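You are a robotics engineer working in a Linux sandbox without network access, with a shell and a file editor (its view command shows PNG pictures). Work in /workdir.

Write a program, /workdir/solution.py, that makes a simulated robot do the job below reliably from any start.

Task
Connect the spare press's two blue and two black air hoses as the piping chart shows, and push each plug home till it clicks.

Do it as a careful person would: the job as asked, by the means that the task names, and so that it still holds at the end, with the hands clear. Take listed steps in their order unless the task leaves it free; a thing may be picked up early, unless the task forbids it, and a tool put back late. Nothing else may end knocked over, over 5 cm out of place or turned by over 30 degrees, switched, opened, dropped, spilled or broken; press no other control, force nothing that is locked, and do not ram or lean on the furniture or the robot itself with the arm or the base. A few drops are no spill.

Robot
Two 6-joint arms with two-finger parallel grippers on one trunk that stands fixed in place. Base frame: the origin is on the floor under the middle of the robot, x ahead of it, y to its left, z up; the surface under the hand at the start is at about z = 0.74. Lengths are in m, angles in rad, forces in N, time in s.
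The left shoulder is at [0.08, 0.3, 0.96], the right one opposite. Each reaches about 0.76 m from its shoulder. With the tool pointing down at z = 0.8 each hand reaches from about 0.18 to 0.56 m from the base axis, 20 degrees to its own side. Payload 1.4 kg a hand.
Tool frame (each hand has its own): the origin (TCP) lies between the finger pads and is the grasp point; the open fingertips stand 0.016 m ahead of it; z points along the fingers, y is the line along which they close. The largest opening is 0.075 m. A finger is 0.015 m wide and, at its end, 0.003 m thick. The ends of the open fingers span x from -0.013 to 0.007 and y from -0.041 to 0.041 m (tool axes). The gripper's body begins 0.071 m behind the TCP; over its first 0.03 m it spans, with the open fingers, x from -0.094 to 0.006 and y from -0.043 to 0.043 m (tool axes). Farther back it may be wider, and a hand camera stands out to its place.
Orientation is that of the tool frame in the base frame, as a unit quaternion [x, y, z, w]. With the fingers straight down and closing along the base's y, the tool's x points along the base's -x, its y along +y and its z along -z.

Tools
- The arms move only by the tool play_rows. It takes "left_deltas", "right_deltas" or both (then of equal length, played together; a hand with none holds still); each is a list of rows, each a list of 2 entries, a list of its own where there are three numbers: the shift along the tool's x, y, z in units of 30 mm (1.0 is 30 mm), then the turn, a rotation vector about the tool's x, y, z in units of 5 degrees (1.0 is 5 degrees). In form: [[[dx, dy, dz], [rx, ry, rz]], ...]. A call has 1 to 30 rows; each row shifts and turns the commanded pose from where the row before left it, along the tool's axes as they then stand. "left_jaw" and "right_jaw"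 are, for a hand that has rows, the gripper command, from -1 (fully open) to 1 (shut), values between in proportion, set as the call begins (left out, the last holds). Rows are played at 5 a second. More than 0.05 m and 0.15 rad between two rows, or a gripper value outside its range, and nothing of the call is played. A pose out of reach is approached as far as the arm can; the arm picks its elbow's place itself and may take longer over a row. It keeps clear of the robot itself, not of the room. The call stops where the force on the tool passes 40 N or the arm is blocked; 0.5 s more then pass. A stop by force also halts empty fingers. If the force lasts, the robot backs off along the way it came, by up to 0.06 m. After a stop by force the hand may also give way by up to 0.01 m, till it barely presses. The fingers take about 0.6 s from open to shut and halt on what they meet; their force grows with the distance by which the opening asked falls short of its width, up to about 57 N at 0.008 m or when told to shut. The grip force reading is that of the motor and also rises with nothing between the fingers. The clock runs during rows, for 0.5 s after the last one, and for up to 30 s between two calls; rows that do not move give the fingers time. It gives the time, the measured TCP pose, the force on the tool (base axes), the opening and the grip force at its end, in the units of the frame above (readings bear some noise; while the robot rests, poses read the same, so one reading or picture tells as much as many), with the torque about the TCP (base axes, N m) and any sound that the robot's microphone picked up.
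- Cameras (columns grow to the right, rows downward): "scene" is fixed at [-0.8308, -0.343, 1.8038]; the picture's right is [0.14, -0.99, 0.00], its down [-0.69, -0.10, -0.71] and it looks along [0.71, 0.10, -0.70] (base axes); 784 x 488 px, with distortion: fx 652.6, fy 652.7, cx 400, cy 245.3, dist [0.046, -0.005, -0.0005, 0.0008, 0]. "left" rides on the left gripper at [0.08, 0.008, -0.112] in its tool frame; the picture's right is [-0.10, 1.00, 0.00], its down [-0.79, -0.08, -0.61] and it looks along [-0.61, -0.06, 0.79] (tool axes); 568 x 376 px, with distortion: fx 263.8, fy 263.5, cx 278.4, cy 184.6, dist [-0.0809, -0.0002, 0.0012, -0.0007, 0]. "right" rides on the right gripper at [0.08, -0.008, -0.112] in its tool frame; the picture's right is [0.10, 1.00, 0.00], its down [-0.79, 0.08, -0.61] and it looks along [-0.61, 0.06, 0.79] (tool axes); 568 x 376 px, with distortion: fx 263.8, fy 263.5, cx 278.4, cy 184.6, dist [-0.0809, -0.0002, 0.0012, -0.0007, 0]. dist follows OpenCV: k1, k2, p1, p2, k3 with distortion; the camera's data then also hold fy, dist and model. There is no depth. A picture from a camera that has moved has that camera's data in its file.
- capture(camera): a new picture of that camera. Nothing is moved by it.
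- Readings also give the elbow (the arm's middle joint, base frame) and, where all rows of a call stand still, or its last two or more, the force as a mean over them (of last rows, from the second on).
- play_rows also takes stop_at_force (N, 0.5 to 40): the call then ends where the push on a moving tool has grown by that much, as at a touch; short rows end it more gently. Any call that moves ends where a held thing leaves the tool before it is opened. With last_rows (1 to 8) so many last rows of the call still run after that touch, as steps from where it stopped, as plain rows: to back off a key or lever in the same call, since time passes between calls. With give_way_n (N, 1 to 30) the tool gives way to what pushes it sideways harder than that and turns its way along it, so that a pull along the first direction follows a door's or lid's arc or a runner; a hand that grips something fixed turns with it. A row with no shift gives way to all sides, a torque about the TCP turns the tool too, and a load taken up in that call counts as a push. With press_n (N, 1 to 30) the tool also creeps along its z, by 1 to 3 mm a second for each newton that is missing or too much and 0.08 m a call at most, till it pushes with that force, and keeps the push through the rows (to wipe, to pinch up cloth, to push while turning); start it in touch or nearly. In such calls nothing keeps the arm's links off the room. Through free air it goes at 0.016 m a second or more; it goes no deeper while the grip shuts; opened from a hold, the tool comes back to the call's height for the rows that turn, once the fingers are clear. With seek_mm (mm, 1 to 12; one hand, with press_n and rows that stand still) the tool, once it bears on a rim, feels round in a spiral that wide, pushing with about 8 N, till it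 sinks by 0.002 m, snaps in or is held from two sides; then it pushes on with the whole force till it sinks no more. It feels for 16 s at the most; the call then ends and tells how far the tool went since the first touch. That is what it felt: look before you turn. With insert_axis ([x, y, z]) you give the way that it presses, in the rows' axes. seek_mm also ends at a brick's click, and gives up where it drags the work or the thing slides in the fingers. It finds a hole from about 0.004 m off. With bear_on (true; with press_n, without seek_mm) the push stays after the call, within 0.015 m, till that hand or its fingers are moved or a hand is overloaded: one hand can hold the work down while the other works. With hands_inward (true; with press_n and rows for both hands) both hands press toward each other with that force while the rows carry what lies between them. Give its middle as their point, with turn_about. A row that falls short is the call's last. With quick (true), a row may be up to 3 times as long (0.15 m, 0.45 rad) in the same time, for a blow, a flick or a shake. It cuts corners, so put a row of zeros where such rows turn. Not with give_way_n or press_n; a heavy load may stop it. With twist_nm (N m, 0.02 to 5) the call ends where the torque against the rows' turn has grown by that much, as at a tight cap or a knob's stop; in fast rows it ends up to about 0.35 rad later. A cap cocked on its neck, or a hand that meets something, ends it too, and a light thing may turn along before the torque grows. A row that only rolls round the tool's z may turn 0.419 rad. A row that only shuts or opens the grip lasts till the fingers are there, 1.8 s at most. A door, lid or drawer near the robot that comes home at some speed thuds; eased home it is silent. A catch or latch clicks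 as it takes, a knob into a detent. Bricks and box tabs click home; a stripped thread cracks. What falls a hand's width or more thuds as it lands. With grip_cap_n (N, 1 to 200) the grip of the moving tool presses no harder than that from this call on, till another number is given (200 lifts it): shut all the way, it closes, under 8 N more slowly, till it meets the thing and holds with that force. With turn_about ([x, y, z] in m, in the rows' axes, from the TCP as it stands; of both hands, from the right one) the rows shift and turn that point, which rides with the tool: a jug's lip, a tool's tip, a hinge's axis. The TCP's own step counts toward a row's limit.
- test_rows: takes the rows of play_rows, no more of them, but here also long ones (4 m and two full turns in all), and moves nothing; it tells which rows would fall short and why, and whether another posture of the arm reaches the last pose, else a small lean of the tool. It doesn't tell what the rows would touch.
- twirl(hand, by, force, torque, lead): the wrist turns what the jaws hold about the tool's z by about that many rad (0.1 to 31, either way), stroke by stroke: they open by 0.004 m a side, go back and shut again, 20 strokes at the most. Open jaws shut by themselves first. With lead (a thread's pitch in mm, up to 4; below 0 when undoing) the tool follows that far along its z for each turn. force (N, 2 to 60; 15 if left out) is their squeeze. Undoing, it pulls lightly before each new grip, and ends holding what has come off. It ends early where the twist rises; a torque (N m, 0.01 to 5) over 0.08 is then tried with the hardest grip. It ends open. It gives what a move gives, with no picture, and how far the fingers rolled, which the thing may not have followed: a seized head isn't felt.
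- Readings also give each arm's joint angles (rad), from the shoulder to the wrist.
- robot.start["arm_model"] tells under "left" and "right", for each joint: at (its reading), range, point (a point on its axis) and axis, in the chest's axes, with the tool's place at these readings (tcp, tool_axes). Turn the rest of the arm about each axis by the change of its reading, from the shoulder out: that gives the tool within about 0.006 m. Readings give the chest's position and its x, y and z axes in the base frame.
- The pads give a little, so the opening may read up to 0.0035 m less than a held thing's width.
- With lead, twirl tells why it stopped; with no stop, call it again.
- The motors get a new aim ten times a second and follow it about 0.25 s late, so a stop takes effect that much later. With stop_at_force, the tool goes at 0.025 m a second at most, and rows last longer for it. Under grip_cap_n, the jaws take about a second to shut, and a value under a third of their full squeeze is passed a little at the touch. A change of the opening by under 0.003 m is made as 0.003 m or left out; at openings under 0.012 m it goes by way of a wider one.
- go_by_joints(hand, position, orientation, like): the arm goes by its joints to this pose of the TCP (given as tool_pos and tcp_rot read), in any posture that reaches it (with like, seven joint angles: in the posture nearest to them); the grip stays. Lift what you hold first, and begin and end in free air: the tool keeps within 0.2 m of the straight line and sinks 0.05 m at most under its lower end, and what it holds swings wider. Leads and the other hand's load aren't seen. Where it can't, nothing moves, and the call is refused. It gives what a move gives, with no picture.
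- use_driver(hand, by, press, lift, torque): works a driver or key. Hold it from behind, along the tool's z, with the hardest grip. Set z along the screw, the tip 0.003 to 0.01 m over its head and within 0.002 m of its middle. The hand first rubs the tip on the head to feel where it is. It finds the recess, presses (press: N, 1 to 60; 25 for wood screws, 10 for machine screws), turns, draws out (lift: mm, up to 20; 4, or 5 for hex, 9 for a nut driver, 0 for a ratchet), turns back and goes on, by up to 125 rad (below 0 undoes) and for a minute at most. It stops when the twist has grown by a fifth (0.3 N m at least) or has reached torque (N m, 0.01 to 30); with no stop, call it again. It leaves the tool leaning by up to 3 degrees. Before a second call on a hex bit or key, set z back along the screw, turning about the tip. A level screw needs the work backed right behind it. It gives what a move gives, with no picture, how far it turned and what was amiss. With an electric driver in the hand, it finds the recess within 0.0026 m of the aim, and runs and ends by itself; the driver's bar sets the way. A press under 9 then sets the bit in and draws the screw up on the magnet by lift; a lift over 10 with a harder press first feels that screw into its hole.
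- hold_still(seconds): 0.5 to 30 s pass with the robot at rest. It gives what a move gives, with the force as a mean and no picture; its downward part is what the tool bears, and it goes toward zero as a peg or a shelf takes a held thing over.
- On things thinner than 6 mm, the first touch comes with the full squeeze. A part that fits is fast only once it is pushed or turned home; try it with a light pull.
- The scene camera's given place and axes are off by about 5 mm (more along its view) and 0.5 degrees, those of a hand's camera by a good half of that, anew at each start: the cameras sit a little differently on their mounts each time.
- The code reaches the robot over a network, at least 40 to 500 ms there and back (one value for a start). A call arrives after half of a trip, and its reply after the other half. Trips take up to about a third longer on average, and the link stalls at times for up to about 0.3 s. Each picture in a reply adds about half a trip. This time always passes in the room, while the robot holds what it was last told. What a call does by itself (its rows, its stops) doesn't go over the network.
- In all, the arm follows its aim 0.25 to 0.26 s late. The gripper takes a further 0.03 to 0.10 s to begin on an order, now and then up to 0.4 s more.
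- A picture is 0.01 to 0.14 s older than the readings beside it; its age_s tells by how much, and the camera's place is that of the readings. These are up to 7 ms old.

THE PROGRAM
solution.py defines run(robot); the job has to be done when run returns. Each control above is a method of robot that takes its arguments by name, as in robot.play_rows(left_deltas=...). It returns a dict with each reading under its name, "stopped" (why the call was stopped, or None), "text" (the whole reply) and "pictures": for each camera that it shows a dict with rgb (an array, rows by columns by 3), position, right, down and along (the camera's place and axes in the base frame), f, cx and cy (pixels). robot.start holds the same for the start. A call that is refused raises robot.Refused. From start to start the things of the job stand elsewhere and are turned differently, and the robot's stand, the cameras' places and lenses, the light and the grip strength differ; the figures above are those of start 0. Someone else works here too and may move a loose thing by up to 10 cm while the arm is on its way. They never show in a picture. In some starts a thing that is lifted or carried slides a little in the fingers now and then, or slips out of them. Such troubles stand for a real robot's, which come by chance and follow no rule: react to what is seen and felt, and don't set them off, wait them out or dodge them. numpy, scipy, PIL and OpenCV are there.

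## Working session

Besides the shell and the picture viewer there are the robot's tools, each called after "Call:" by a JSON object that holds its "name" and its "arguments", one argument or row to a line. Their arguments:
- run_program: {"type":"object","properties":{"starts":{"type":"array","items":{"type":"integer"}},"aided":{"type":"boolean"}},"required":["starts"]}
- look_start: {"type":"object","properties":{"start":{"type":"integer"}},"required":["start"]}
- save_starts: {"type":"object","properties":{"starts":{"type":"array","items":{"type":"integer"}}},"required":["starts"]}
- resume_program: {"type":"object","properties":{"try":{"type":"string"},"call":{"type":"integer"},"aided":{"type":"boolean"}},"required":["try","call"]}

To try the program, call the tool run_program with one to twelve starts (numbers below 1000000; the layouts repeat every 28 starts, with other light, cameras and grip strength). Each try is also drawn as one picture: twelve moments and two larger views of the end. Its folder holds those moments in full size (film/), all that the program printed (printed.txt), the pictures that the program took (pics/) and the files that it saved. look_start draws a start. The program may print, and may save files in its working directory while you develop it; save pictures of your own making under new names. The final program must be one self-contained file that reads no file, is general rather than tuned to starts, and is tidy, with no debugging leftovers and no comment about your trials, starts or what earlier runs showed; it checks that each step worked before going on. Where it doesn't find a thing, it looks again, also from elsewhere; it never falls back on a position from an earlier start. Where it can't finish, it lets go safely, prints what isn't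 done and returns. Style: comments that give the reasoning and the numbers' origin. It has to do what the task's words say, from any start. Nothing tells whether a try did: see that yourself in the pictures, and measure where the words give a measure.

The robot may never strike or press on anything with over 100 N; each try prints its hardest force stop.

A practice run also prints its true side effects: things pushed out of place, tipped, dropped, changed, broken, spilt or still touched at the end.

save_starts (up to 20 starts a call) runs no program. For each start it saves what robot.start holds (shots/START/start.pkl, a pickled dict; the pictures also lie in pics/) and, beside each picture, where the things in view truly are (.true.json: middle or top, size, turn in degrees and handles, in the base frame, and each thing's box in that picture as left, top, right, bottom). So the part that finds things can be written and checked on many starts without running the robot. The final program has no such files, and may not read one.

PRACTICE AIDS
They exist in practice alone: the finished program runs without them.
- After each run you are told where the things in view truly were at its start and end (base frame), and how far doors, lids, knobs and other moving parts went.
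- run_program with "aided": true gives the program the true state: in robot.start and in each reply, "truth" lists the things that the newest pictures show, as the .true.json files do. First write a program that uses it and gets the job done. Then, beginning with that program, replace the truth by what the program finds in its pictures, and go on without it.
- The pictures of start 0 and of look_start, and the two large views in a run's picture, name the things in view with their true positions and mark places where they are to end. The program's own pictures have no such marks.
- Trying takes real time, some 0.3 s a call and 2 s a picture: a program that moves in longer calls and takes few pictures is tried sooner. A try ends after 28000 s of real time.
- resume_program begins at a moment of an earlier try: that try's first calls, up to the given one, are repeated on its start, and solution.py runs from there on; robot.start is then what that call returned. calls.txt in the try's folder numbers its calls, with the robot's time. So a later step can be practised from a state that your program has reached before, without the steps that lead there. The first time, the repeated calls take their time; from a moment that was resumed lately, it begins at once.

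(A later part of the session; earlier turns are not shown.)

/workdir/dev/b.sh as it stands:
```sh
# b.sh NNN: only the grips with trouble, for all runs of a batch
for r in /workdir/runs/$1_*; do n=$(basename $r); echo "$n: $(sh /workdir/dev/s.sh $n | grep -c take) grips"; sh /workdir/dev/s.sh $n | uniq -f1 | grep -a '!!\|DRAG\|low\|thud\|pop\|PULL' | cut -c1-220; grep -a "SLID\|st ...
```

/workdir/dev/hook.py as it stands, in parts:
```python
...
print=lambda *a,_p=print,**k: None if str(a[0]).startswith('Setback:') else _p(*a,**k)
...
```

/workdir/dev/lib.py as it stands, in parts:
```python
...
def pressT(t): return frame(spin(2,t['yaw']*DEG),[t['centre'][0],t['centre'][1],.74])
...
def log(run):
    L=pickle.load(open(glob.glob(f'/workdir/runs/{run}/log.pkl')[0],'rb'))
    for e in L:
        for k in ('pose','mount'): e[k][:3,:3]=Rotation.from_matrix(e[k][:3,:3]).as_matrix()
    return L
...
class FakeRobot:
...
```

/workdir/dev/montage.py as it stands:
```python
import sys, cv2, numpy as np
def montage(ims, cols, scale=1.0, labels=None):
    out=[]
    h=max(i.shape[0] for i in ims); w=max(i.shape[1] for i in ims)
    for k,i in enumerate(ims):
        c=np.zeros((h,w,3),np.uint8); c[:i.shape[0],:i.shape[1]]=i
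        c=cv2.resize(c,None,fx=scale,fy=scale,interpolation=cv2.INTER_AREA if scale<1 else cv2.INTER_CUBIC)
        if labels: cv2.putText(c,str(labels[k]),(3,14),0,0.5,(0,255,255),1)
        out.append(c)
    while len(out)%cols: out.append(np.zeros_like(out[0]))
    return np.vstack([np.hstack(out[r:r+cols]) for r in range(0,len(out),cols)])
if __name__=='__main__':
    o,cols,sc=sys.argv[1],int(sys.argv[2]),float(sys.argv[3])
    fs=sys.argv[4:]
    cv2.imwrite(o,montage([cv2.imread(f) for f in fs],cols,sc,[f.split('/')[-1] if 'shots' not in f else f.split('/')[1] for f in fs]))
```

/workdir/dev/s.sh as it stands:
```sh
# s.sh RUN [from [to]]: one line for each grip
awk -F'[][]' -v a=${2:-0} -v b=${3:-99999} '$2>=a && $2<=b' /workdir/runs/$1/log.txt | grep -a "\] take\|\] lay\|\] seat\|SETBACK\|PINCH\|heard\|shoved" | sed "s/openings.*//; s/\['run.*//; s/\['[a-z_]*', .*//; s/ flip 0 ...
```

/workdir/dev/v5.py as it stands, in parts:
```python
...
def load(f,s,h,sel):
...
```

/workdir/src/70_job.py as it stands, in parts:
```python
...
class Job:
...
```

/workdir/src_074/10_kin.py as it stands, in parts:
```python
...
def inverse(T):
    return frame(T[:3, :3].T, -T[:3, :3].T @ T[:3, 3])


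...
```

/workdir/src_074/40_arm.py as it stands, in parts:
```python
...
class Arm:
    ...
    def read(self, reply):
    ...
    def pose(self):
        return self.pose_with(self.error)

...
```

Call:
{"name": "run_program", "arguments": {
  "starts": [199,155,184,188,162,181,177,189,191,193,194,195],
  "aided": true
}}

```text
start 199: the program ran to its end; ended at 1431 s after 780 calls; force stops 0; side effects: none; picture: runs/075_start199/film.png
truly, at the start (base frame, m): blue air hose middle [-0.06, -0.519, 0.744]; blue hose plug middle [-0.172, -0.507, 0.747], turned -109.0 degrees; blue hose plug middle [-0.161, -0.467, 0.747], turned -117.0 degrees; blue air hose middle [0.088, -0.678, 0.744]; blue hose plug middle [0.022, -0.587, 0.747], turned -157.0 degrees; blue hose plug middle [0.059, -0.569, 0.747], turned -165.0 degrees; black air hose middle [0.493, -0.056, 0.744]; black hose plug middle [0.588, -0.12, 0.747], turned 43.0 degrees; black hose plug middle [0.558, -0.149, 0.747], turned 35.0 degrees; black air hose middle [0.415, -0.084, 0.744]; black hose plug middle [0.492, -0.168, 0.747], turned 30.0 degrees; black hose plug middle [0.457, -0.189, 0.747], turned 22.0 degrees; spare press middle [0.308, -0.402, 0.787], turned -130.0 degrees; piping chart middle [0.434, -0.576, 0.873], turned -134.0 degrees
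truly, at the end (base frame, m): blue air hose middle [0.257, -0.241, 0.779]; blue hose plug middle [0.304, -0.345, 0.786], turned 55.0 degrees; blue hose plug middle [0.374, -0.237, 0.786], turned 58.0 degrees; blue air hose middle [0.163, -0.414, 0.777]; blue hose plug middle [0.179, -0.538, 0.786], turned 51.0 degrees; blue hose plug middle [0.285, -0.374, 0.786], turned 60.0 degrees; black air hose middle [0.139, -0.412, 0.782]; black hose plug middle [0.201, -0.505, 0.786], turned 55.0 degrees; black hose plug middle [0.249, -0.431, 0.786], turned 58.0 degrees; black air hose middle [0.232, -0.288, 0.772]; black hose plug middle [0.268, -0.401, 0.785], turned 51.0 degrees; black hose plug middle [0.352, -0.271, 0.785], turned 60.0 degrees; spare press middle [0.336, -0.426, 0.787], turned -123.0 degrees; piping chart middle [0.448, -0.583, 0.873], turned -130.0 degrees
All eight plugs have clicked home.
cpu 75 moves 3 shift [ 7.  3. 38.]

start 155: the program ran to its end; ended at 1460 s after 909 calls; force stops 0; side effects: none; picture: runs/075_start155/film.png
truly, at the start (base frame, m): blue air hose middle [0.334, -0.373, 0.744]; blue hose plug middle [0.227, -0.335, 0.747], turned -123.0 degrees; blue hose plug middle [0.248, -0.299, 0.747], turned -131.0 degrees; blue air hose middle [0.541, -0.354, 0.744]; blue hose plug middle [0.434, -0.316, 0.747], turned -122.0 degrees; blue hose plug middle [0.455, -0.28, 0.747], turned -130.0 degrees; black air hose middle [0.388, 0.409, 0.744]; black hose plug middle [0.5, 0.43, 0.747], turned 87.0 degrees; black hose plug middle [0.5, 0.388, 0.747], turned 79.0 degrees; black air hose middle [0.346, 0.262, 0.744]; black hose plug middle [0.441, 0.324, 0.747], turned 110.0 degrees; black hose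 plug middle [0.457, 0.285, 0.747], turned 102.0 degrees; spare press middle [0.537, 0.003, 0.787], turned -91.0 degrees
truly, at the end (base frame, m): blue air hose middle [0.376, 0.12, 0.776]; blue hose plug middle [0.47, 0.056, 0.786], turned 88.0 degrees; blue hose plug middle [0.474, 0.185, 0.786], turned 89.0 degrees; blue air hose middle [0.382, -0.073, 0.778]; blue hose plug middle [0.463, -0.173, 0.786], turned 82.0 degrees; blue hose plug middle [0.469, 0.021, 0.786], turned 92.0 degrees; black air hose middle [0.365, -0.085, 0.772]; black hose plug middle [0.467, -0.046, 0.786], turned -90.0 degrees; black hose plug middle [0.464, -0.134, 0.786], turned -93.0 degrees; black air hose middle [0.379, 0.068, 0.772]; black hose plug middle [0.468, -0.011, 0.785], turned 81.0 degrees; black hose plug middle [0.473, 0.144, 0.785], turned 91.0 degrees
All eight plugs have clicked home.
cpu 93 moves 7 shift [-0.  0.  1.]

start 184: the program ran to its end; ended at 1379 s after 775 calls; force stops 0; side effects: none; picture: runs/075_start184/film.png
truly, at the start (base frame, m): blue air hose middle [0.072, -0.648, 0.745]; blue hose plug middle [-0.057, -0.62, 0.747], turned -120.0 degrees; blue air hose middle [-0.049, -0.537, 0.744]; black air hose middle [0.492, -0.058, 0.744]; black hose plug middle [0.586, -0.121, 0.747], turned 43.0 degrees; black hose plug middle [0.557, -0.15, 0.747], turned 35.0 degrees; black air hose middle [0.328, -0.084, 0.744]; black hose plug middle [0.442, -0.077, 0.747], turned 81.0 degrees; black hose plug middle [0.436, -0.118, 0.747], turned 72.0 degrees; spare press middle [0.279, -0.431, 0.787], turned -140.0 degrees; piping chart middle [0.464, -0.562, 0.873], turned -142.0 degrees
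truly, at the end (base frame, m): blue air hose middle [0.246, -0.266, 0.774]; blue hose plug middle [0.279, -0.376, 0.786], turned 50.0 degrees; blue hose plug middle [0.361, -0.277, 0.785], turned 51.0 degrees; blue air hose middle [0.129, -0.424, 0.775]; blue hose plug middle [0.132, -0.552, 0.786], turned 40.0 degrees; blue hose plug middle [0.257, -0.403, 0.786], turned 54.0 degrees; black air hose middle [0.107, -0.423, 0.778]; black hose plug middle [0.157, -0.522, 0.786], turned 47.0 degrees; black hose plug middle [0.214, -0.455, 0.786], turned 51.0 degrees; black air hose middle [0.214, -0.31, 0.771]; black hose plug middle [0.236, -0.428, 0.785], turned 43.0 degrees; black hose plug middle [0.335, -0.308, 0.785], turned 53.0 degrees; spare press middle [0.301, -0.46, 0.787], turned -130.0 degrees; piping chart middle [0.471, -0.566, 0.873], turned -140.0 degrees
All eight plugs have clicked home.
cpu 79 moves 3 shift [ 9.  4. 37.]

start 188: the program ran to its end; ended at 2597 s after 1522 calls; force stops 0; side effects: none; picture: runs/075_start188/film.png
truly, at the start (base frame, m): blue air hose middle [-0.049, -0.499, 0.744]; blue hose plug middle [-0.148, -0.442, 0.747], turned -133.0 degrees; blue hose plug middle [-0.122, -0.412, 0.747], turned -141.0 degrees; blue air hose middle [0.088, -0.589, 0.745]; blue hose plug middle [-0.024, -0.569, 0.747], turned -119.0 degrees; blue hose plug middle [-0.011, -0.532, 0.747], turned 11.0 degrees; black air hose middle [0.375, -0.022, 0.744]; black hose plug middle [0.488, -0.028, 0.747], turned 74.0 degrees; black hose plug middle [0.479, -0.068, 0.747], turned 66.0 degrees; black air hose middle [0.357, -0.106, 0.744]; black hose plug middle [0.468, -0.128, 0.747], turned 66.0 degrees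; black hose plug middle [0.453, -0.166, 0.747], turned 58.0 degrees; spare press middle [0.272, -0.431, 0.789], turned -123.0 degrees; piping chart middle [0.445, -0.609, 0.873], turned -138.0 degrees
truly, at the end (base frame, m): blue air hose middle [0.135, -0.425, 0.774]; blue hose plug middle [0.143, -0.552, 0.786], turned 30.0 degrees; blue hose plug middle [0.26, -0.396, 0.786], turned 57.0 degrees; blue air hose middle [0.241, -0.307, 0.783]; blue hose plug middle [0.358, -0.266, 0.786], turned 76.0 degrees; blue hose plug middle [0.281, -0.369, 0.786], turned -129.0 degrees; black air hose middle [0.111, -0.424, 0.778]; black hose plug middle [0.167, -0.52, 0.786], turned 49.0 degrees; black hose plug middle [0.22, -0.45, 0.786], turned 54.0 degrees; black air hose middle [0.215, -0.307, 0.765]; black hose plug middle [0.241, -0.422, 0.785], turned 46.0 degrees; black hose plug middle [0.334, -0.298, 0.785], turned 55.0 degrees; spare press middle [0.307, -0.452, 0.787], turned -127.0 degrees; piping chart middle [0.445, -0.609, 0.873], turned -138.0 degrees
All eight plugs have clicked home.
cpu 149 moves 14 shift [-4. -1. 42.]

start 162: the program ran to its end; ended at 1114 s after 669 calls; force stops 0; side effects: none; picture: runs/075_start162/film.png
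truly, at the start (base frame, m): blue air hose middle [0.081, -0.681, 0.744]; blue hose plug middle [-0.028, -0.651, 0.747], turned -118.0 degrees; blue hose plug middle [-0.01, -0.614, 0.747], turned -127.0 degrees; blue air hose middle [0.005, -0.516, 0.744]; blue hose plug middle [-0.108, -0.501, 0.747], turned -110.0 degrees; blue hose plug middle [-0.095, -0.462, 0.747], turned -118.0 degrees; black air hose middle [0.493, -0.056, 0.744]; black hose plug middle [0.587, -0.12, 0.747], turned 42.0 degrees; black hose plug middle [0.557, -0.15, 0.747], turned 34.0 degrees; black air hose middle [0.397, -0.138, 0.744]; black hose plug middle [0.485, -0.211, 0.747], turned 37.0 degrees; black hose plug middle [0.452, -0.237, 0.747], turned 29.0 degrees; spare press middle [0.29, -0.431, 0.787], turned -130.0 degrees; piping chart middle [0.446, -0.58, 0.873], turned -137.0 degrees
truly, at the end (base frame, m): blue air hose middle [0.134, -0.43, 0.778]; blue hose plug middle [0.145, -0.552, 0.786], turned 49.0 degrees; blue hose plug middle [0.256, -0.392, 0.786], turned 60.0 degrees; blue air hose middle [0.233, -0.257, 0.777]; blue hose plug middle [0.277, -0.363, 0.786], turned 55.0 degrees; blue hose plug middle [0.35, -0.258, 0.785], turned 56.0 degrees; black air hose middle [0.107, -0.426, 0.783]; black hose plug middle [0.168, -0.52, 0.786], turned 53.0 degrees; black hose plug middle [0.218, -0.447, 0.786], turned 56.0 degrees; black air hose middle [0.206, -0.303, 0.773]; black hose plug middle [0.238, -0.418, 0.785], turned 47.0 degrees; black hose plug middle [0.326, -0.291, 0.785], turned 58.0 degrees; spare press middle [0.305, -0.445, 0.787], turned -125.0 degrees; piping chart middle [0.451, -0.584, 0.873], turned -136.0 degrees
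All eight plugs have clicked home.
cpu 72 moves 3 shift [ 5.  2. 21.]

start 181: the program ran to its end; ended at 2032 s after 1008 calls; force stops 0; side effects: none; picture: runs/075_start181/film.png
truly, at the start (base frame, m): blue air hose middle [0.359, 0.106, 0.744]; blue hose plug middle [0.292, 0.014, 0.747], turned -49.0 degrees; blue hose plug middle [0.263, 0.046, 0.747], turned -57.0 degrees; blue air hose middle [0.449, 0.292, 0.748]; blue hose plug middle [0.435, 0.18, 0.747], turned -20.0 degrees; blue hose plug middle [0.394, 0.194, 0.748], turned -31.0 degrees; black air hose middle [-0.085, 0.635, 0.744]; black hose plug middle [-0.021, 0.729, 0.747], turned 133.0 degrees; black hose plug middle [0.008, 0.699, 0.747], turned 125.0 degrees; black air hose middle [-0.031, 0.554, 0.744]; black hose plug middle [0.042, 0.641, 0.747], turned 126.0 degrees; black hose plug middle [0.068, 0.608, 0.747], turned 118.0 degrees; spare press middle [0.247, 0.447, 0.787], turned -49.0 degrees; piping chart middle [0.459, 0.595, 0.873], turned -44.0 degrees
truly, at the end (base frame, m): blue air hose middle [0.062, 0.398, 0.778]; blue hose plug middle [0.172, 0.432, 0.786], turned 138.0 degrees; blue hose plug middle [0.074, 0.514, 0.786], turned 142.0 degrees; blue air hose middle [0.22, 0.282, 0.777]; blue hose plug middle [0.349, 0.285, 0.786], turned 134.0 degrees; blue hose plug middle [0.199, 0.409, 0.786], turned 144.0 degrees; black air hose middle [0.221, 0.257, 0.782]; black hose plug middle [0.319, 0.31, 0.786], turned 138.0 degrees; black hose plug middle [0.251, 0.366, 0.786], turned 141.0 degrees; black air hose middle [0.107, 0.369, 0.773]; black hose plug middle [0.224, 0.389, 0.785], turned 133.0 degrees; black hose plug middle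 [0.105, 0.488, 0.785], turned 143.0 degrees; spare press middle [0.257, 0.453, 0.787], turned -40.0 degrees; piping chart middle [0.459, 0.595, 0.873], turned -44.0 degrees
All eight plugs have clicked home.
cpu 113 moves 4 shift [10. -5. 15.]

start 177: the program ran to its end; ended at 1605 s after 930 calls; force stops 0; side effects: none; picture: runs/075_start177/film.png
truly, at the start (base frame, m): blue air hose middle [0.397, 0.055, 0.744]; blue hose plug middle [0.314, -0.021, 0.747], turned -60.0 degrees; blue hose plug middle [0.293, 0.013, 0.747], turned -68.0 degrees; blue air hose middle [0.365, 0.192, 0.744]; blue hose plug middle [0.359, 0.079, 0.747], turned -16.0 degrees; blue hose plug middle [0.319, 0.089, 0.747], turned -25.0 degrees; black air hose middle [-0.161, 0.597, 0.744]; black hose plug middle [-0.073, 0.669, 0.747], turned 117.0 degrees; black hose plug middle [-0.054, 0.633, 0.747], turned 109.0 degrees; black air hose middle [-0.062, 0.566, 0.744]; black hose plug middle [0.01, 0.654, 0.747], turned 128.0 degrees; black hose plug middle [0.036, 0.622, 0.747], turned 120.0 degrees; spare press middle [0.239, 0.46, 0.787], turned -53.0 degrees; piping chart middle [0.443, 0.583, 0.873], turned -45.0 degrees
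truly, at the end (base frame, m): blue air hose middle [0.192, 0.335, 0.779]; blue hose plug middle [0.316, 0.297, 0.786], turned 117.0 degrees; blue hose plug middle [0.211, 0.461, 0.786], turned 125.0 degrees; blue air hose middle [0.077, 0.492, 0.778]; blue hose plug middle [0.192, 0.491, 0.786], turned 121.0 degrees; blue hose plug middle [0.123, 0.598, 0.785], turned 124.0 degrees; black air hose middle [0.192, 0.302, 0.782]; black hose plug middle [0.295, 0.33, 0.786], turned 121.0 degrees; black hose plug middle [0.248, 0.404, 0.786], turned 124.0 degrees; black air hose middle [0.111, 0.45, 0.773]; black hose plug middle [0.229, 0.434, 0.785], turned 117.0 degrees; black hose plug middle [0.145, 0.564, 0.785], turned 125.0 degrees; spare press middle [0.279, 0.486, 0.787], turned -57.0 degrees; piping chart middle [0.45, 0.586, 0.873], turned -47.0 degrees
All eight plugs have clicked home.
cpu 108 moves 6 shift [-4.  1. 43.]

start 189: the program ran to its end; ended at 1467 s after 906 calls; force stops 0; side effects: none; picture: runs/075_start189/film.png
truly, at the start (base frame, m): blue air hose middle [0.418, 0.08, 0.744]; blue hose plug middle [0.341, -0.003, 0.747], turned -55.0 degrees; blue hose plug middle [0.317, 0.03, 0.747], turned -63.0 degrees; blue air hose middle [0.41, 0.222, 0.744]; blue hose plug middle [0.36, 0.121, 0.747], turned -39.0 degrees; blue hose plug middle [0.327, 0.145, 0.747], turned -47.0 degrees; black air hose middle [-0.086, 0.635, 0.745]; black hose plug middle [-0.022, 0.729, 0.747], turned 132.0 degrees; black hose plug middle [0.007, 0.7, 0.747], turned 125.0 degrees; black air hose middle [-0.052, 0.568, 0.744]; black hose plug middle [0.023, 0.653, 0.747], turned 125.0 degrees; black hose plug middle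 [0.048, 0.619, 0.747], turned 117.0 degrees; spare press middle [0.242, 0.469, 0.787], turned -56.0 degrees; piping chart middle [0.449, 0.584, 0.873], turned -44.0 degrees
truly, at the end (base frame, m): blue air hose middle [0.176, 0.346, 0.78]; blue hose plug middle [0.298, 0.3, 0.786], turned 112.0 degrees; blue hose plug middle [0.204, 0.47, 0.786], turned 121.0 degrees; blue air hose middle [0.072, 0.509, 0.777]; blue hose plug middle [0.186, 0.501, 0.786], turned 117.0 degrees; blue hose plug middle [0.124, 0.612, 0.786], turned 121.0 degrees; black air hose middle [0.169, 0.321, 0.779]; black hose plug middle [0.28, 0.334, 0.786], turned 118.0 degrees; black hose plug middle [0.237, 0.411, 0.786], turned 120.0 degrees; black air hose middle [0.102, 0.463, 0.773]; black hose plug middle [0.219, 0.441, 0.785], turned 114.0 degrees; black hose plug middle [0.144, 0.577, 0.785], turned 122.0 degrees; spare press middle [0.273, 0.49, 0.787], turned -61.0 degrees; piping chart middle [0.459, 0.588, 0.873], turned -47.0 degrees
All eight plugs have clicked home.
cpu 95 moves 5 shift [-5.  1. 34.]

start 191: the program ran to its end; ended at 1417 s after 900 calls; force stops 0; side effects: none; picture: runs/075_start191/film.png
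truly, at the start (base frame, m): blue air hose middle [0.327, -0.246, 0.745]; blue hose plug middle [0.235, -0.313, 0.747], turned -63.0 degrees; blue hose plug middle [0.22, -0.277, 0.747], turned -74.0 degrees; blue air hose middle [0.438, -0.295, 0.744]; blue hose plug middle [0.329, -0.32, 0.747], turned -89.0 degrees; blue hose plug middle [0.328, -0.299, 0.747], turned -91.0 degrees; black air hose middle [0.295, 0.41, 0.744]; black hose plug middle [0.407, 0.43, 0.747], turned 87.0 degrees; black hose plug middle [0.407, 0.389, 0.747], turned 79.0 degrees; black air hose middle [0.336, 0.281, 0.744]; black hose plug middle [0.442, 0.322, 0.747], turned 98.0 degrees; black hose plug middle [0.45, 0.281, 0.747], turned 90.0 degrees; spare press middle [0.52, 0.014, 0.787], turned -88.0 degrees
truly, at the end (base frame, m): blue air hose middle [0.368, -0.071, 0.776]; blue hose plug middle [0.455, -0.166, 0.786], turned 86.0 degrees; blue hose plug middle [0.449, 0.028, 0.786], turned 95.0 degrees; blue air hose middle [0.35, 0.123, 0.772]; blue hose plug middle [0.448, 0.064, 0.785], turned 87.0 degrees; blue hose plug middle [0.444, 0.191, 0.785], turned 93.0 degrees; black air hose middle [0.353, -0.097, 0.773]; black hose plug middle [0.454, -0.127, 0.786], turned 89.0 degrees; black hose plug middle [0.451, -0.039, 0.786], turned 93.0 degrees; black air hose middle [0.356, 0.069, 0.771]; black hose plug middle [0.45, -0.004, 0.785], turned 86.0 degrees; black hose plug middle [0.445, 0.151, 0.785], turned 95.0 degrees
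All eight plugs have clicked home.
cpu 94 moves 8 shift [ 0. -0.  1.]

start 193: the program ran to its end; ended at 1408 s after 812 calls; force stops 0; side effects: none; picture: runs/075_start193/film.png
truly, at the start (base frame, m): blue air hose middle [-0.076, -0.525, 0.749]; blue hose plug middle [-0.159, -0.449, 0.747], turned -146.0 degrees; blue hose plug middle [-0.127, -0.425, 0.747], turned -153.0 degrees; blue air hose middle [0.037, -0.585, 0.745]; blue hose plug middle [-0.047, -0.508, 0.747], turned -145.0 degrees; blue hose plug middle [-0.012, -0.484, 0.747], turned -154.0 degrees; black air hose middle [0.493, -0.056, 0.744]; black hose plug middle [0.587, -0.12, 0.747], turned 42.0 degrees; black hose plug middle [0.558, -0.149, 0.747], turned 35.0 degrees; black air hose middle [0.434, -0.126, 0.744]; black hose plug middle [0.535, -0.177, 0.747], turned 50.0 degrees; black hose plug middle [0.509, -0.21, 0.747], turned 42.0 degrees; spare press middle [0.281, -0.42, 0.787], turned -131.0 degrees; piping chart middle [0.437, -0.596, 0.873], turned -141.0 degrees
truly, at the end (base frame, m): blue air hose middle [0.137, -0.395, 0.777]; blue hose plug middle [0.129, -0.522, 0.786], turned 41.0 degrees; blue hose plug middle [0.264, -0.38, 0.786], turned 49.0 degrees; blue air hose middle [0.262, -0.243, 0.78]; blue hose plug middle [0.288, -0.355, 0.786], turned 45.0 degrees; blue hose plug middle [0.376, -0.262, 0.786], turned 48.0 degrees; black air hose middle [0.112, -0.391, 0.782]; black hose plug middle [0.157, -0.493, 0.786], turned 44.0 degrees; black hose plug middle [0.217, -0.429, 0.786], turned 48.0 degrees; black air hose middle [0.227, -0.285, 0.773]; black hose plug middle [0.241, -0.403, 0.785], turned 39.0 degrees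; black hose plug middle [0.348, -0.291, 0.785], turned 49.0 degrees; spare press middle [0.304, -0.44, 0.787], turned -133.0 degrees; piping chart middle [0.454, -0.601, 0.873], turned -137.0 degrees
All eight plugs have clicked home.
cpu 88 moves 3 shift [-4.  2. 29.]

start 194: the program ran to its end; ended at 1469 s after 820 calls; force stops 0; side effects: none; picture: runs/075_start194/film.png
truly, at the start (base frame, m): blue air hose middle [0.403, 0.086, 0.744]; blue hose plug middle [0.3, 0.039, 0.747], turned -79.0 degrees; blue hose plug middle [0.29, 0.08, 0.747], turned -87.0 degrees; blue air hose middle [0.522, 0.213, 0.744]; blue hose plug middle [0.429, 0.149, 0.747], turned -68.0 degrees; blue hose plug middle [0.412, 0.186, 0.747], turned -76.0 degrees; black air hose middle [-0.085, 0.635, 0.744]; black hose plug middle [-0.021, 0.728, 0.747], turned 132.0 degrees; black hose plug middle [0.008, 0.699, 0.747], turned 124.0 degrees; black air hose middle [-0.09, 0.505, 0.744]; black hose plug middle [-0.009, 0.584, 0.747], turned 121.0 degrees; black hose plug middle [0.014, 0.55, 0.747], turned 113.0 degrees; spare press middle [0.264, 0.479, 0.787], turned -40.0 degrees; piping chart middle [0.42, 0.617, 0.873], turned -48.0 degrees
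truly, at the end (base frame, m): blue air hose middle [0.099, 0.446, 0.776]; blue hose plug middle [0.207, 0.486, 0.786], turned 140.0 degrees; blue hose plug middle [0.104, 0.562, 0.785], turned 144.0 degrees; blue air hose middle [0.263, 0.34, 0.777]; blue hose plug middle [0.392, 0.35, 0.786], turned 137.0 degrees; blue hose plug middle [0.235, 0.465, 0.786], turned 146.0 degrees; black air hose middle [0.267, 0.314, 0.783]; black hose plug middle [0.361, 0.373, 0.786], turned 141.0 degrees; black hose plug middle [0.29, 0.425, 0.786], turned 145.0 degrees; black air hose middle [0.146, 0.417, 0.772]; black hose plug middle [0.261, 0.446, 0.785], turned 138.0 degrees; black hose plug middle [0.136, 0.538, 0.785], turned 146.0 degrees; spare press middle [0.29, 0.512, 0.787], turned -36.0 degrees; piping chart middle [0.431, 0.635, 0.873], turned -43.0 degrees
All eight plugs have clicked home.
cpu 89 moves 5 shift [ 4. -1. 44.]

start 195: the program ran to its end; ended at 1572 s after 840 calls; force stops 0; side effects: none; picture: runs/075_start195/film.png
truly, at the start (base frame, m): blue air hose middle [-0.035, -0.464, 0.745]; blue hose plug middle [-0.148, -0.476, 0.747], turned -96.0 degrees; blue hose plug middle [-0.145, -0.436, 0.747], turned -100.0 degrees; blue air hose middle [0.112, -0.566, 0.745]; blue hose plug middle [0.01, -0.516, 0.747], turned -132.0 degrees; blue hose plug middle [0.05, -0.467, 0.754], turned -154.0 degrees; black air hose middle [0.349, -0.021, 0.747]; black hose plug middle [0.462, -0.046, 0.748], turned 67.0 degrees; black hose plug middle [0.44, -0.084, 0.75], turned 57.0 degrees; black air hose middle [0.439, -0.089, 0.746]; black hose plug middle [0.505, -0.182, 0.747], turned 21.0 degrees; black hose plug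 middle [0.469, -0.199, 0.747], turned 24.0 degrees; spare press middle [0.32, -0.419, 0.787], turned -143.0 degrees; piping chart middle [0.457, -0.574, 0.873], turned -135.0 degrees
truly, at the end (base frame, m): blue air hose middle [0.289, -0.254, 0.773]; blue hose plug middle [0.323, -0.366, 0.786], turned 47.0 degrees; blue hose plug middle [0.408, -0.27, 0.786], turned 49.0 degrees; blue air hose middle [0.173, -0.413, 0.777]; blue hose plug middle [0.17, -0.537, 0.786], turned 42.0 degrees; blue hose plug middle [0.3, -0.392, 0.786], turned 51.0 degrees; black air hose middle [0.145, -0.413, 0.775]; black hose plug middle [0.255, -0.442, 0.786], turned -131.0 degrees; black hose plug middle [0.196, -0.509, 0.786], turned -132.0 degrees; black air hose middle [0.258, -0.296, 0.766]; black hose plug middle [0.278, -0.416, 0.785], turned -23.0 degrees; black hose plug middle [0.381, -0.3, 0.786], turned 40.0 degrees; spare press middle [0.341, -0.451, 0.787], turned -132.0 degrees; piping chart middle [0.459, -0.574, 0.873], turned -134.0 degrees
All eight plugs have clicked home.
cpu 97 moves 5 shift [10.  5. 39.]
```

```bash
cd /workdir; sh dev/b.sh 075 | cut -c1-210; cat > dev/shiftstat.py <<'EOF'
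exec(open('/workdir/dev/lib.py').read())
import re,os
for f in sorted(glob.glob('runs/0[67]*/printed.txt')):
    run=f[5:-12];t=open(f).read();m=re.search(r'shift \[(.*)\]',t)
    if not m or 'All eight' not in t or not re.match(r'\d+_start\d+$',run): continue
    est=np.array(m[1].split(),float)
    if np.hypot(*est[1:])<25: continue
    L=pickle.load(open(f'runs/{run}/log.pkl','rb'));T=[x for e in L for x in e['truth'] or [] if x['name']=='spare press']
    if not T: continue
    d=np.array(T[-1]['centre'][:2])-T[0]['centre'][:2];P=pressT(T[0])
    print(run,'layout',int(run.split('start')[1])%28,'est %.0f true %.1f diff %.1f'%(np.hypot(*est[1:]),1e3*np.linalg.norm(d),1e3*np.linalg.norm(d)-np.hypot(*est[1:])),'returns',len(re.findall(r'shoved None',open(f'runs/{run}/log.txt').read())))
EOF
python3 dev/shiftstat.py
```

```text
075_start155: 15 grips
075_start162: 11 grips
075_start177: 14 grips
075_start181: 13 grips
[38] take blue (288,-53,-149) left p18 c0.06 | lay (310,61,-90) PULL 0.1
075_start184: 11 grips
[541]   SLID [ 0.   0.   0.  -0.6  0.1 -0.7]
075_start188: 24 grips
[35] take blue (281,-171,-165) right p24 roll 10 c0.94 | lay (280,19,-90) PULL 0.22
[125] take blue (244,-178,-162) right p12 c0.18 | lay (292,-65,-93) PULL 0.1
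[1217] take blue (-151,-188,-63) left p24 c1.29 | lay (-360,-159,59) low
[1283] take blue (-136,-205,-95) left flip 1 p-10 roll -10 c0.25 | lay (-400,-280,89) low
[1409] take blue (-213,-211,-127) left p12 roll 10 c0.10 | PINCH 0.068 | lay (-311,-208,45) DRAG
075_start189: 13 grips
075_start191: 16 grips
075_start193: 11 grips
075_start194: 13 grips
075_start195: 13 grips
075_start199: 11 grips
061_start102 layout 18 est 42 true 43.3 diff 1.1 returns 0
061_start70 layout 14 est 37 true 36.2 diff -0.8 returns 0
061_start72 layout 16 est 37 true 38.9 diff 1.9 returns 0
061_start77 layout 21 est 49 true 52.7 diff 3.4 returns 0
061_start83 layout 27 est 38 true 39.2 diff 1.0 returns 1
061_start85 layout 1 est 40 true 31.1 diff -8.9 returns 1
061_start93 layout 9 est 40 true 47.6 diff 7.5 returns 0
063_start100 layout 16 est 41 true 43.2 diff 2.1 returns 0
063_start104 layout 20 est 44 true 48.3 diff 4.2 returns 0
063_start105 layout 21 est 41 true 41.9 diff 0.8 returns 0
063_start109 layout 25 est 30 true 31.8 diff 1.7 returns 1
063_start111 layout 27 est 35 true 36.9 diff 1.9 returns 1
063_start128 layout 16 est 38 true 38.4 diff 0.4 returns 0
063_start130 layout 18 est 47 true 46.1 diff -0.8 returns 3
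063_start132 layout 20 est 41 true 41.6 diff 0.4 returns 0
064_start121 layout 9 est 40 true 42.4 diff 2.4 returns 2
064_start123 layout 11 est 39 true 42.7 diff 3.7 returns 2
064_start125 layout 13 est 39 true 38.6 diff -0.5 returns 2
064_start133 layout 21 est 38 true 40.5 diff 2.4 returns 1
064_start139 layout 27 est 36 true 39.4 diff 2.9 returns 1
064_start156 layout 16 est 40 true 39.4 diff -0.2 returns 1
064_start158 layout 18 est 35 true 36.2 diff 0.8 returns 0
073_start186 layout 18 est 42 true 41.3 diff -0.6 returns 0
074_start169 layout 1 est 38 true 31.1 diff -7.0 returns 1
074_start171 layout 3 est 26 true 26.2 diff -0.1 returns 0
074_start173 layout 5 est 32 true 31.9 diff -0.2 returns 0
074_start180 layout 12 est 41 true 38.9 diff -2.1 returns 0
074_start185 layout 17 est 39 true 40.3 diff 1.3 returns 2
074_start48 layout 20 est 38 true 41.1 diff 3.3 returns 1
075_start177 layout 9 est 43 true 47.7 diff 4.7 returns 1
075_start184 layout 16 est 37 true 36.4 diff -0.8 returns 0
075_start188 layout 20 est 42 true 40.8 diff -1.2 returns 0
075_start189 layout 21 est 34 true 37.4 diff 3.4 returns 1
075_start193 layout 25 est 29 true 30.5 diff 1.4 returns 1
075_start194 layout 26 est 44 true 42.0 diff -2.0 returns 0
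075_start195 layout 27 est 39 true 38.3 diff -1.0 returns 0
075_start199 layout 3 est 38 true 36.9 diff -1.2 returns 0
```

```bash
cd /workdir && grep -h "shoved\|room wanted" runs/075_start181/log.txt runs/075_start177/log.txt | cut -c1-160; cat > dev/shiftstat2.py <<'EOF'
exec(open('/workdir/dev/lib.py').read())
import re,os
job=Job(FakeRobot(0));b=job.bench;R=[]
for f in sorted(glob.glob('runs/0[67]*/printed.txt')):
    run=f[5:-12];t=open(f).read();m=re.search(r'shift \[(.*)\]',t)
    if not m or 'All eight' not in t or not re.match(r'\d+_start\d+$',run) or int(run[:3])<63: continue
    est=np.array(m[1].split(),float)
    if np.hypot(*est[1:])<25: continue
    L=log(run);T=[x for e in L for x in e['truth'] or [] if x['name']=='spare press']
    if not T: continue
    d=np.array(T[-1]['centre'][:2])-T[0]['centre'][:2];P=pressT(T[0])
    for h,a in b.arms.items():
        own=[x for x in L if x['hand']==h];a.first=own[0]['q'];a.mount=own[-1]['mount'];a.error=own[-1]['error']
    def place(e):
        a=b.arms[e['hand']];a.q=e['q'];return (a.pose@a.mount@inverse(e['view']))[:2,3]
    V=[e for e in L if e['view'] is not None]
    n0=int(re.search(r'\[(\d+)\] scan',open(f'runs/{run}/log.txt').read())[1])
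    early=[e for e in V if e['n']<n0][:5];late=V[-2:]
    first=np.mean([place(e) for e in early[1:]],0);last=np.mean([place(e) for e in late],0)
    tr=1e3*np.linalg.norm(d);r=(np.hypot(*est[1:])-tr,1e3*np.linalg.norm(L[-1]['place'][:2]-first)-tr,1e3*np.linalg.norm(last-first)-tr);R.append(r)
    print(run,'true %.1f'%tr,'err: old %.1f  refirst %.1f  both %.1f'%r,''.join(e['hand'][0] for e in early),''.join(e['hand'][0] for e in late))
R=np.array(R);print(R.mean(0),R.std(0),R.min(0))
EOF
python3 dev/shiftstat2.py
```

```text
[111] room wanted (0.06, 0.07200000000000001)
[135] shoved RIGHT A 0.03 F 18.7622 moved [ 3.1 -4.2 20.5] err [0.1 6. ] room [13, 13, -6, -14, 4, 13, 13, 13]
[135] room wanted (0.06, 0.07200000000000001)
[161] shoved LEFT A 0.03 F 20.4291 moved [-1.5 -5.6 35.4] err [0.4 3.7] room [13, 13, -4, -2, 1, 13, 13, 13]
[161] room wanted (0.06, 0.07200000000000001)
[191] shoved RIGHT A 0.03 F 18.6184 moved [ 2.3 -4.6 53. ] err [2.4 6.5] room [13, 13, 0, 7, 13, 13, 13, 13]
[191] room wanted (0.06, 0.07200000000000001)
[214] shoved LEFT A 0.0184 F 20.4724 moved [ 0.3 -5.7 61. ] err [0.7 4.5] room [13, 13, 1, 12, 13, 13, 13, 13]
[214] room wanted (0.06, 0.07200000000000001)
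[236] shoved RIGHT A 0.0096 F 19.2865 moved [ 1.1 -5.4 67.9] err [1.1 5.8] room [13, 13, 6, 13, 13, 13, 13, 13]
[236] room wanted (0.06, 0.07200000000000001)
[965] shoved None -0.03 F 20.6729 moved [-2.3 -4.8 53.8] err [-2.1  6.2] room [13, 13, -2, 11, 13, 13, 13, 13]
[998] shoved None -0.03 F 21.1018 moved [10.1 -3.3 17.3] err [0.2 5.2] room [13, -1, -23, -8, 9, 13, 13, 13]
[33] room wanted (0.066, 0.054)
[59] shoved LEFT A 0.03 F 18.7747 moved [-5.1 -0.2 12.3] err [-0.6 -9.3] room [13, 13, -8, -6, -16, -15, 13, 13]
[59] room wanted (0.06, 0.06)
[87] shoved RIGHT A 0.03 F 19.6148 moved [ 0.7 -0.2 27.6] err [-2.4 -7. ] room [13, 13, 0, -1, -2, 13, 13, 13]
[87] room wanted (0.06, 0.06)
[113] shoved LEFT A 0.03 F 18.6485 moved [-4.9 -0.2 43.8] err [-0.6 -8.2] room [13, 13, 12, 2, 9, 13, 13, 13]
[113] room wanted (0.06, 0.054)
[138] shoved RIGHT A 0.0295 F 18.5189 moved [ 0.1 -0.6 55.5] err [-3.5 -6.7] room [13, 13, 10, 13, 13, 13, 13, 13]
[925] shoved None -0.03 F 19.0391 moved [-3.5 -0.4 43.1] err [-4.2 -6.4] room [13, 13, 8, 3, 5, 13, 13, 13]
063_start100 true 43.2 err: old -2.1  refirst 3.6  both 4.0 rrrrr rr
063_start104 true 48.3 err: old -4.2  refirst 1.5  both 0.9 rrrrr rr
063_start105 true 41.9 err: old -0.8  refirst 4.2  both 1.5 lllll ll
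063_start109 true 31.8 err: old -1.7  refirst 1.7  both 0.8 rrrrr rr
063_start111 true 36.9 err: old -1.9  refirst 1.1  both -0.6 lrrrr rr
063_start128 true 38.4 err: old -0.4  refirst 4.2  both 5.0 rrrrr rr
063_start130 true 46.1 err: old 0.8  refirst -1.2  both -2.6 lrrrr rr
063_start132 true 41.6 err: old -0.4  refirst 5.6  both 3.3 rrrrr rr
064_start121 true 42.4 err: old -2.4  refirst 0.8  both 0.2 rllll ll
064_start123 true 42.7 err: old -3.7  refirst 1.3  both 0.3 lllll ll
064_start125 true 38.6 err: old 0.5  refirst 1.3  both 1.2 lllll ll
064_start133 true 40.5 err: old -2.4  refirst 0.6  both -0.0 lllll ll
064_start139 true 39.4 err: old -2.9  refirst -0.2  both -0.5 lrrrr rr
064_start156 true 39.4 err: old 0.2  refirst 1.0  both 0.2 rrrrr rr
064_start158 true 36.2 err: old -0.8  refirst 5.2  both 1.7 rrrrr rr
073_start186 true 41.3 err: old 0.6  refirst 4.8  both 0.5 lrrrr rr
074_start169 true 31.1 err: old 7.0  refirst 1.8  both 1.3 lllll ll
074_start171 true 26.2 err: old 0.1  refirst 3.6  both 1.9 lrrrr rr
074_start173 true 31.9 err: old 0.2  refirst 2.5  both 0.5 lrrrr rr
074_start180 true 38.9 err: old 2.1  refirst 7.4  both 6.5 rrrrr rr
074_start185 true 40.3 err: old -1.3  refirst -0.2  both 2.0 lllll ll
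074_start48 true 41.1 err: old -3.3  refirst 0.6  both -0.1 rrrrr rr
075_start177 true 47.7 err: old -4.7  refirst -0.8  both -1.1 rllll ll
075_start184 true 36.4 err: old 0.8  refirst 4.9  both 2.7 rrrrr rr
075_start188 true 40.8 err: old 1.2  refirst 6.4  both 5.1 rrrrr rr
075_start189 true 37.4 err: old -3.4  refirst 1.1  both 0.2 lllll ll
075_start193 true 30.5 err: old -1.4  refirst 0.8  both 1.1 lrrrr rr
075_start194 true 42.0 err: old 2.0  refirst 3.7  both 9.5 lllll ll
075_start195 true 38.3 err: old 1.0  refirst 4.5  both 2.6 lrrrr rr
075_start199 true 36.9 err: old 1.2  refirst 4.3  both 3.5 lrrrr rr
[-0.669   2.5379  1.7182] [2.3216 2.212  2.4209] [-4.6958 -1.2049 -2.5738]
```

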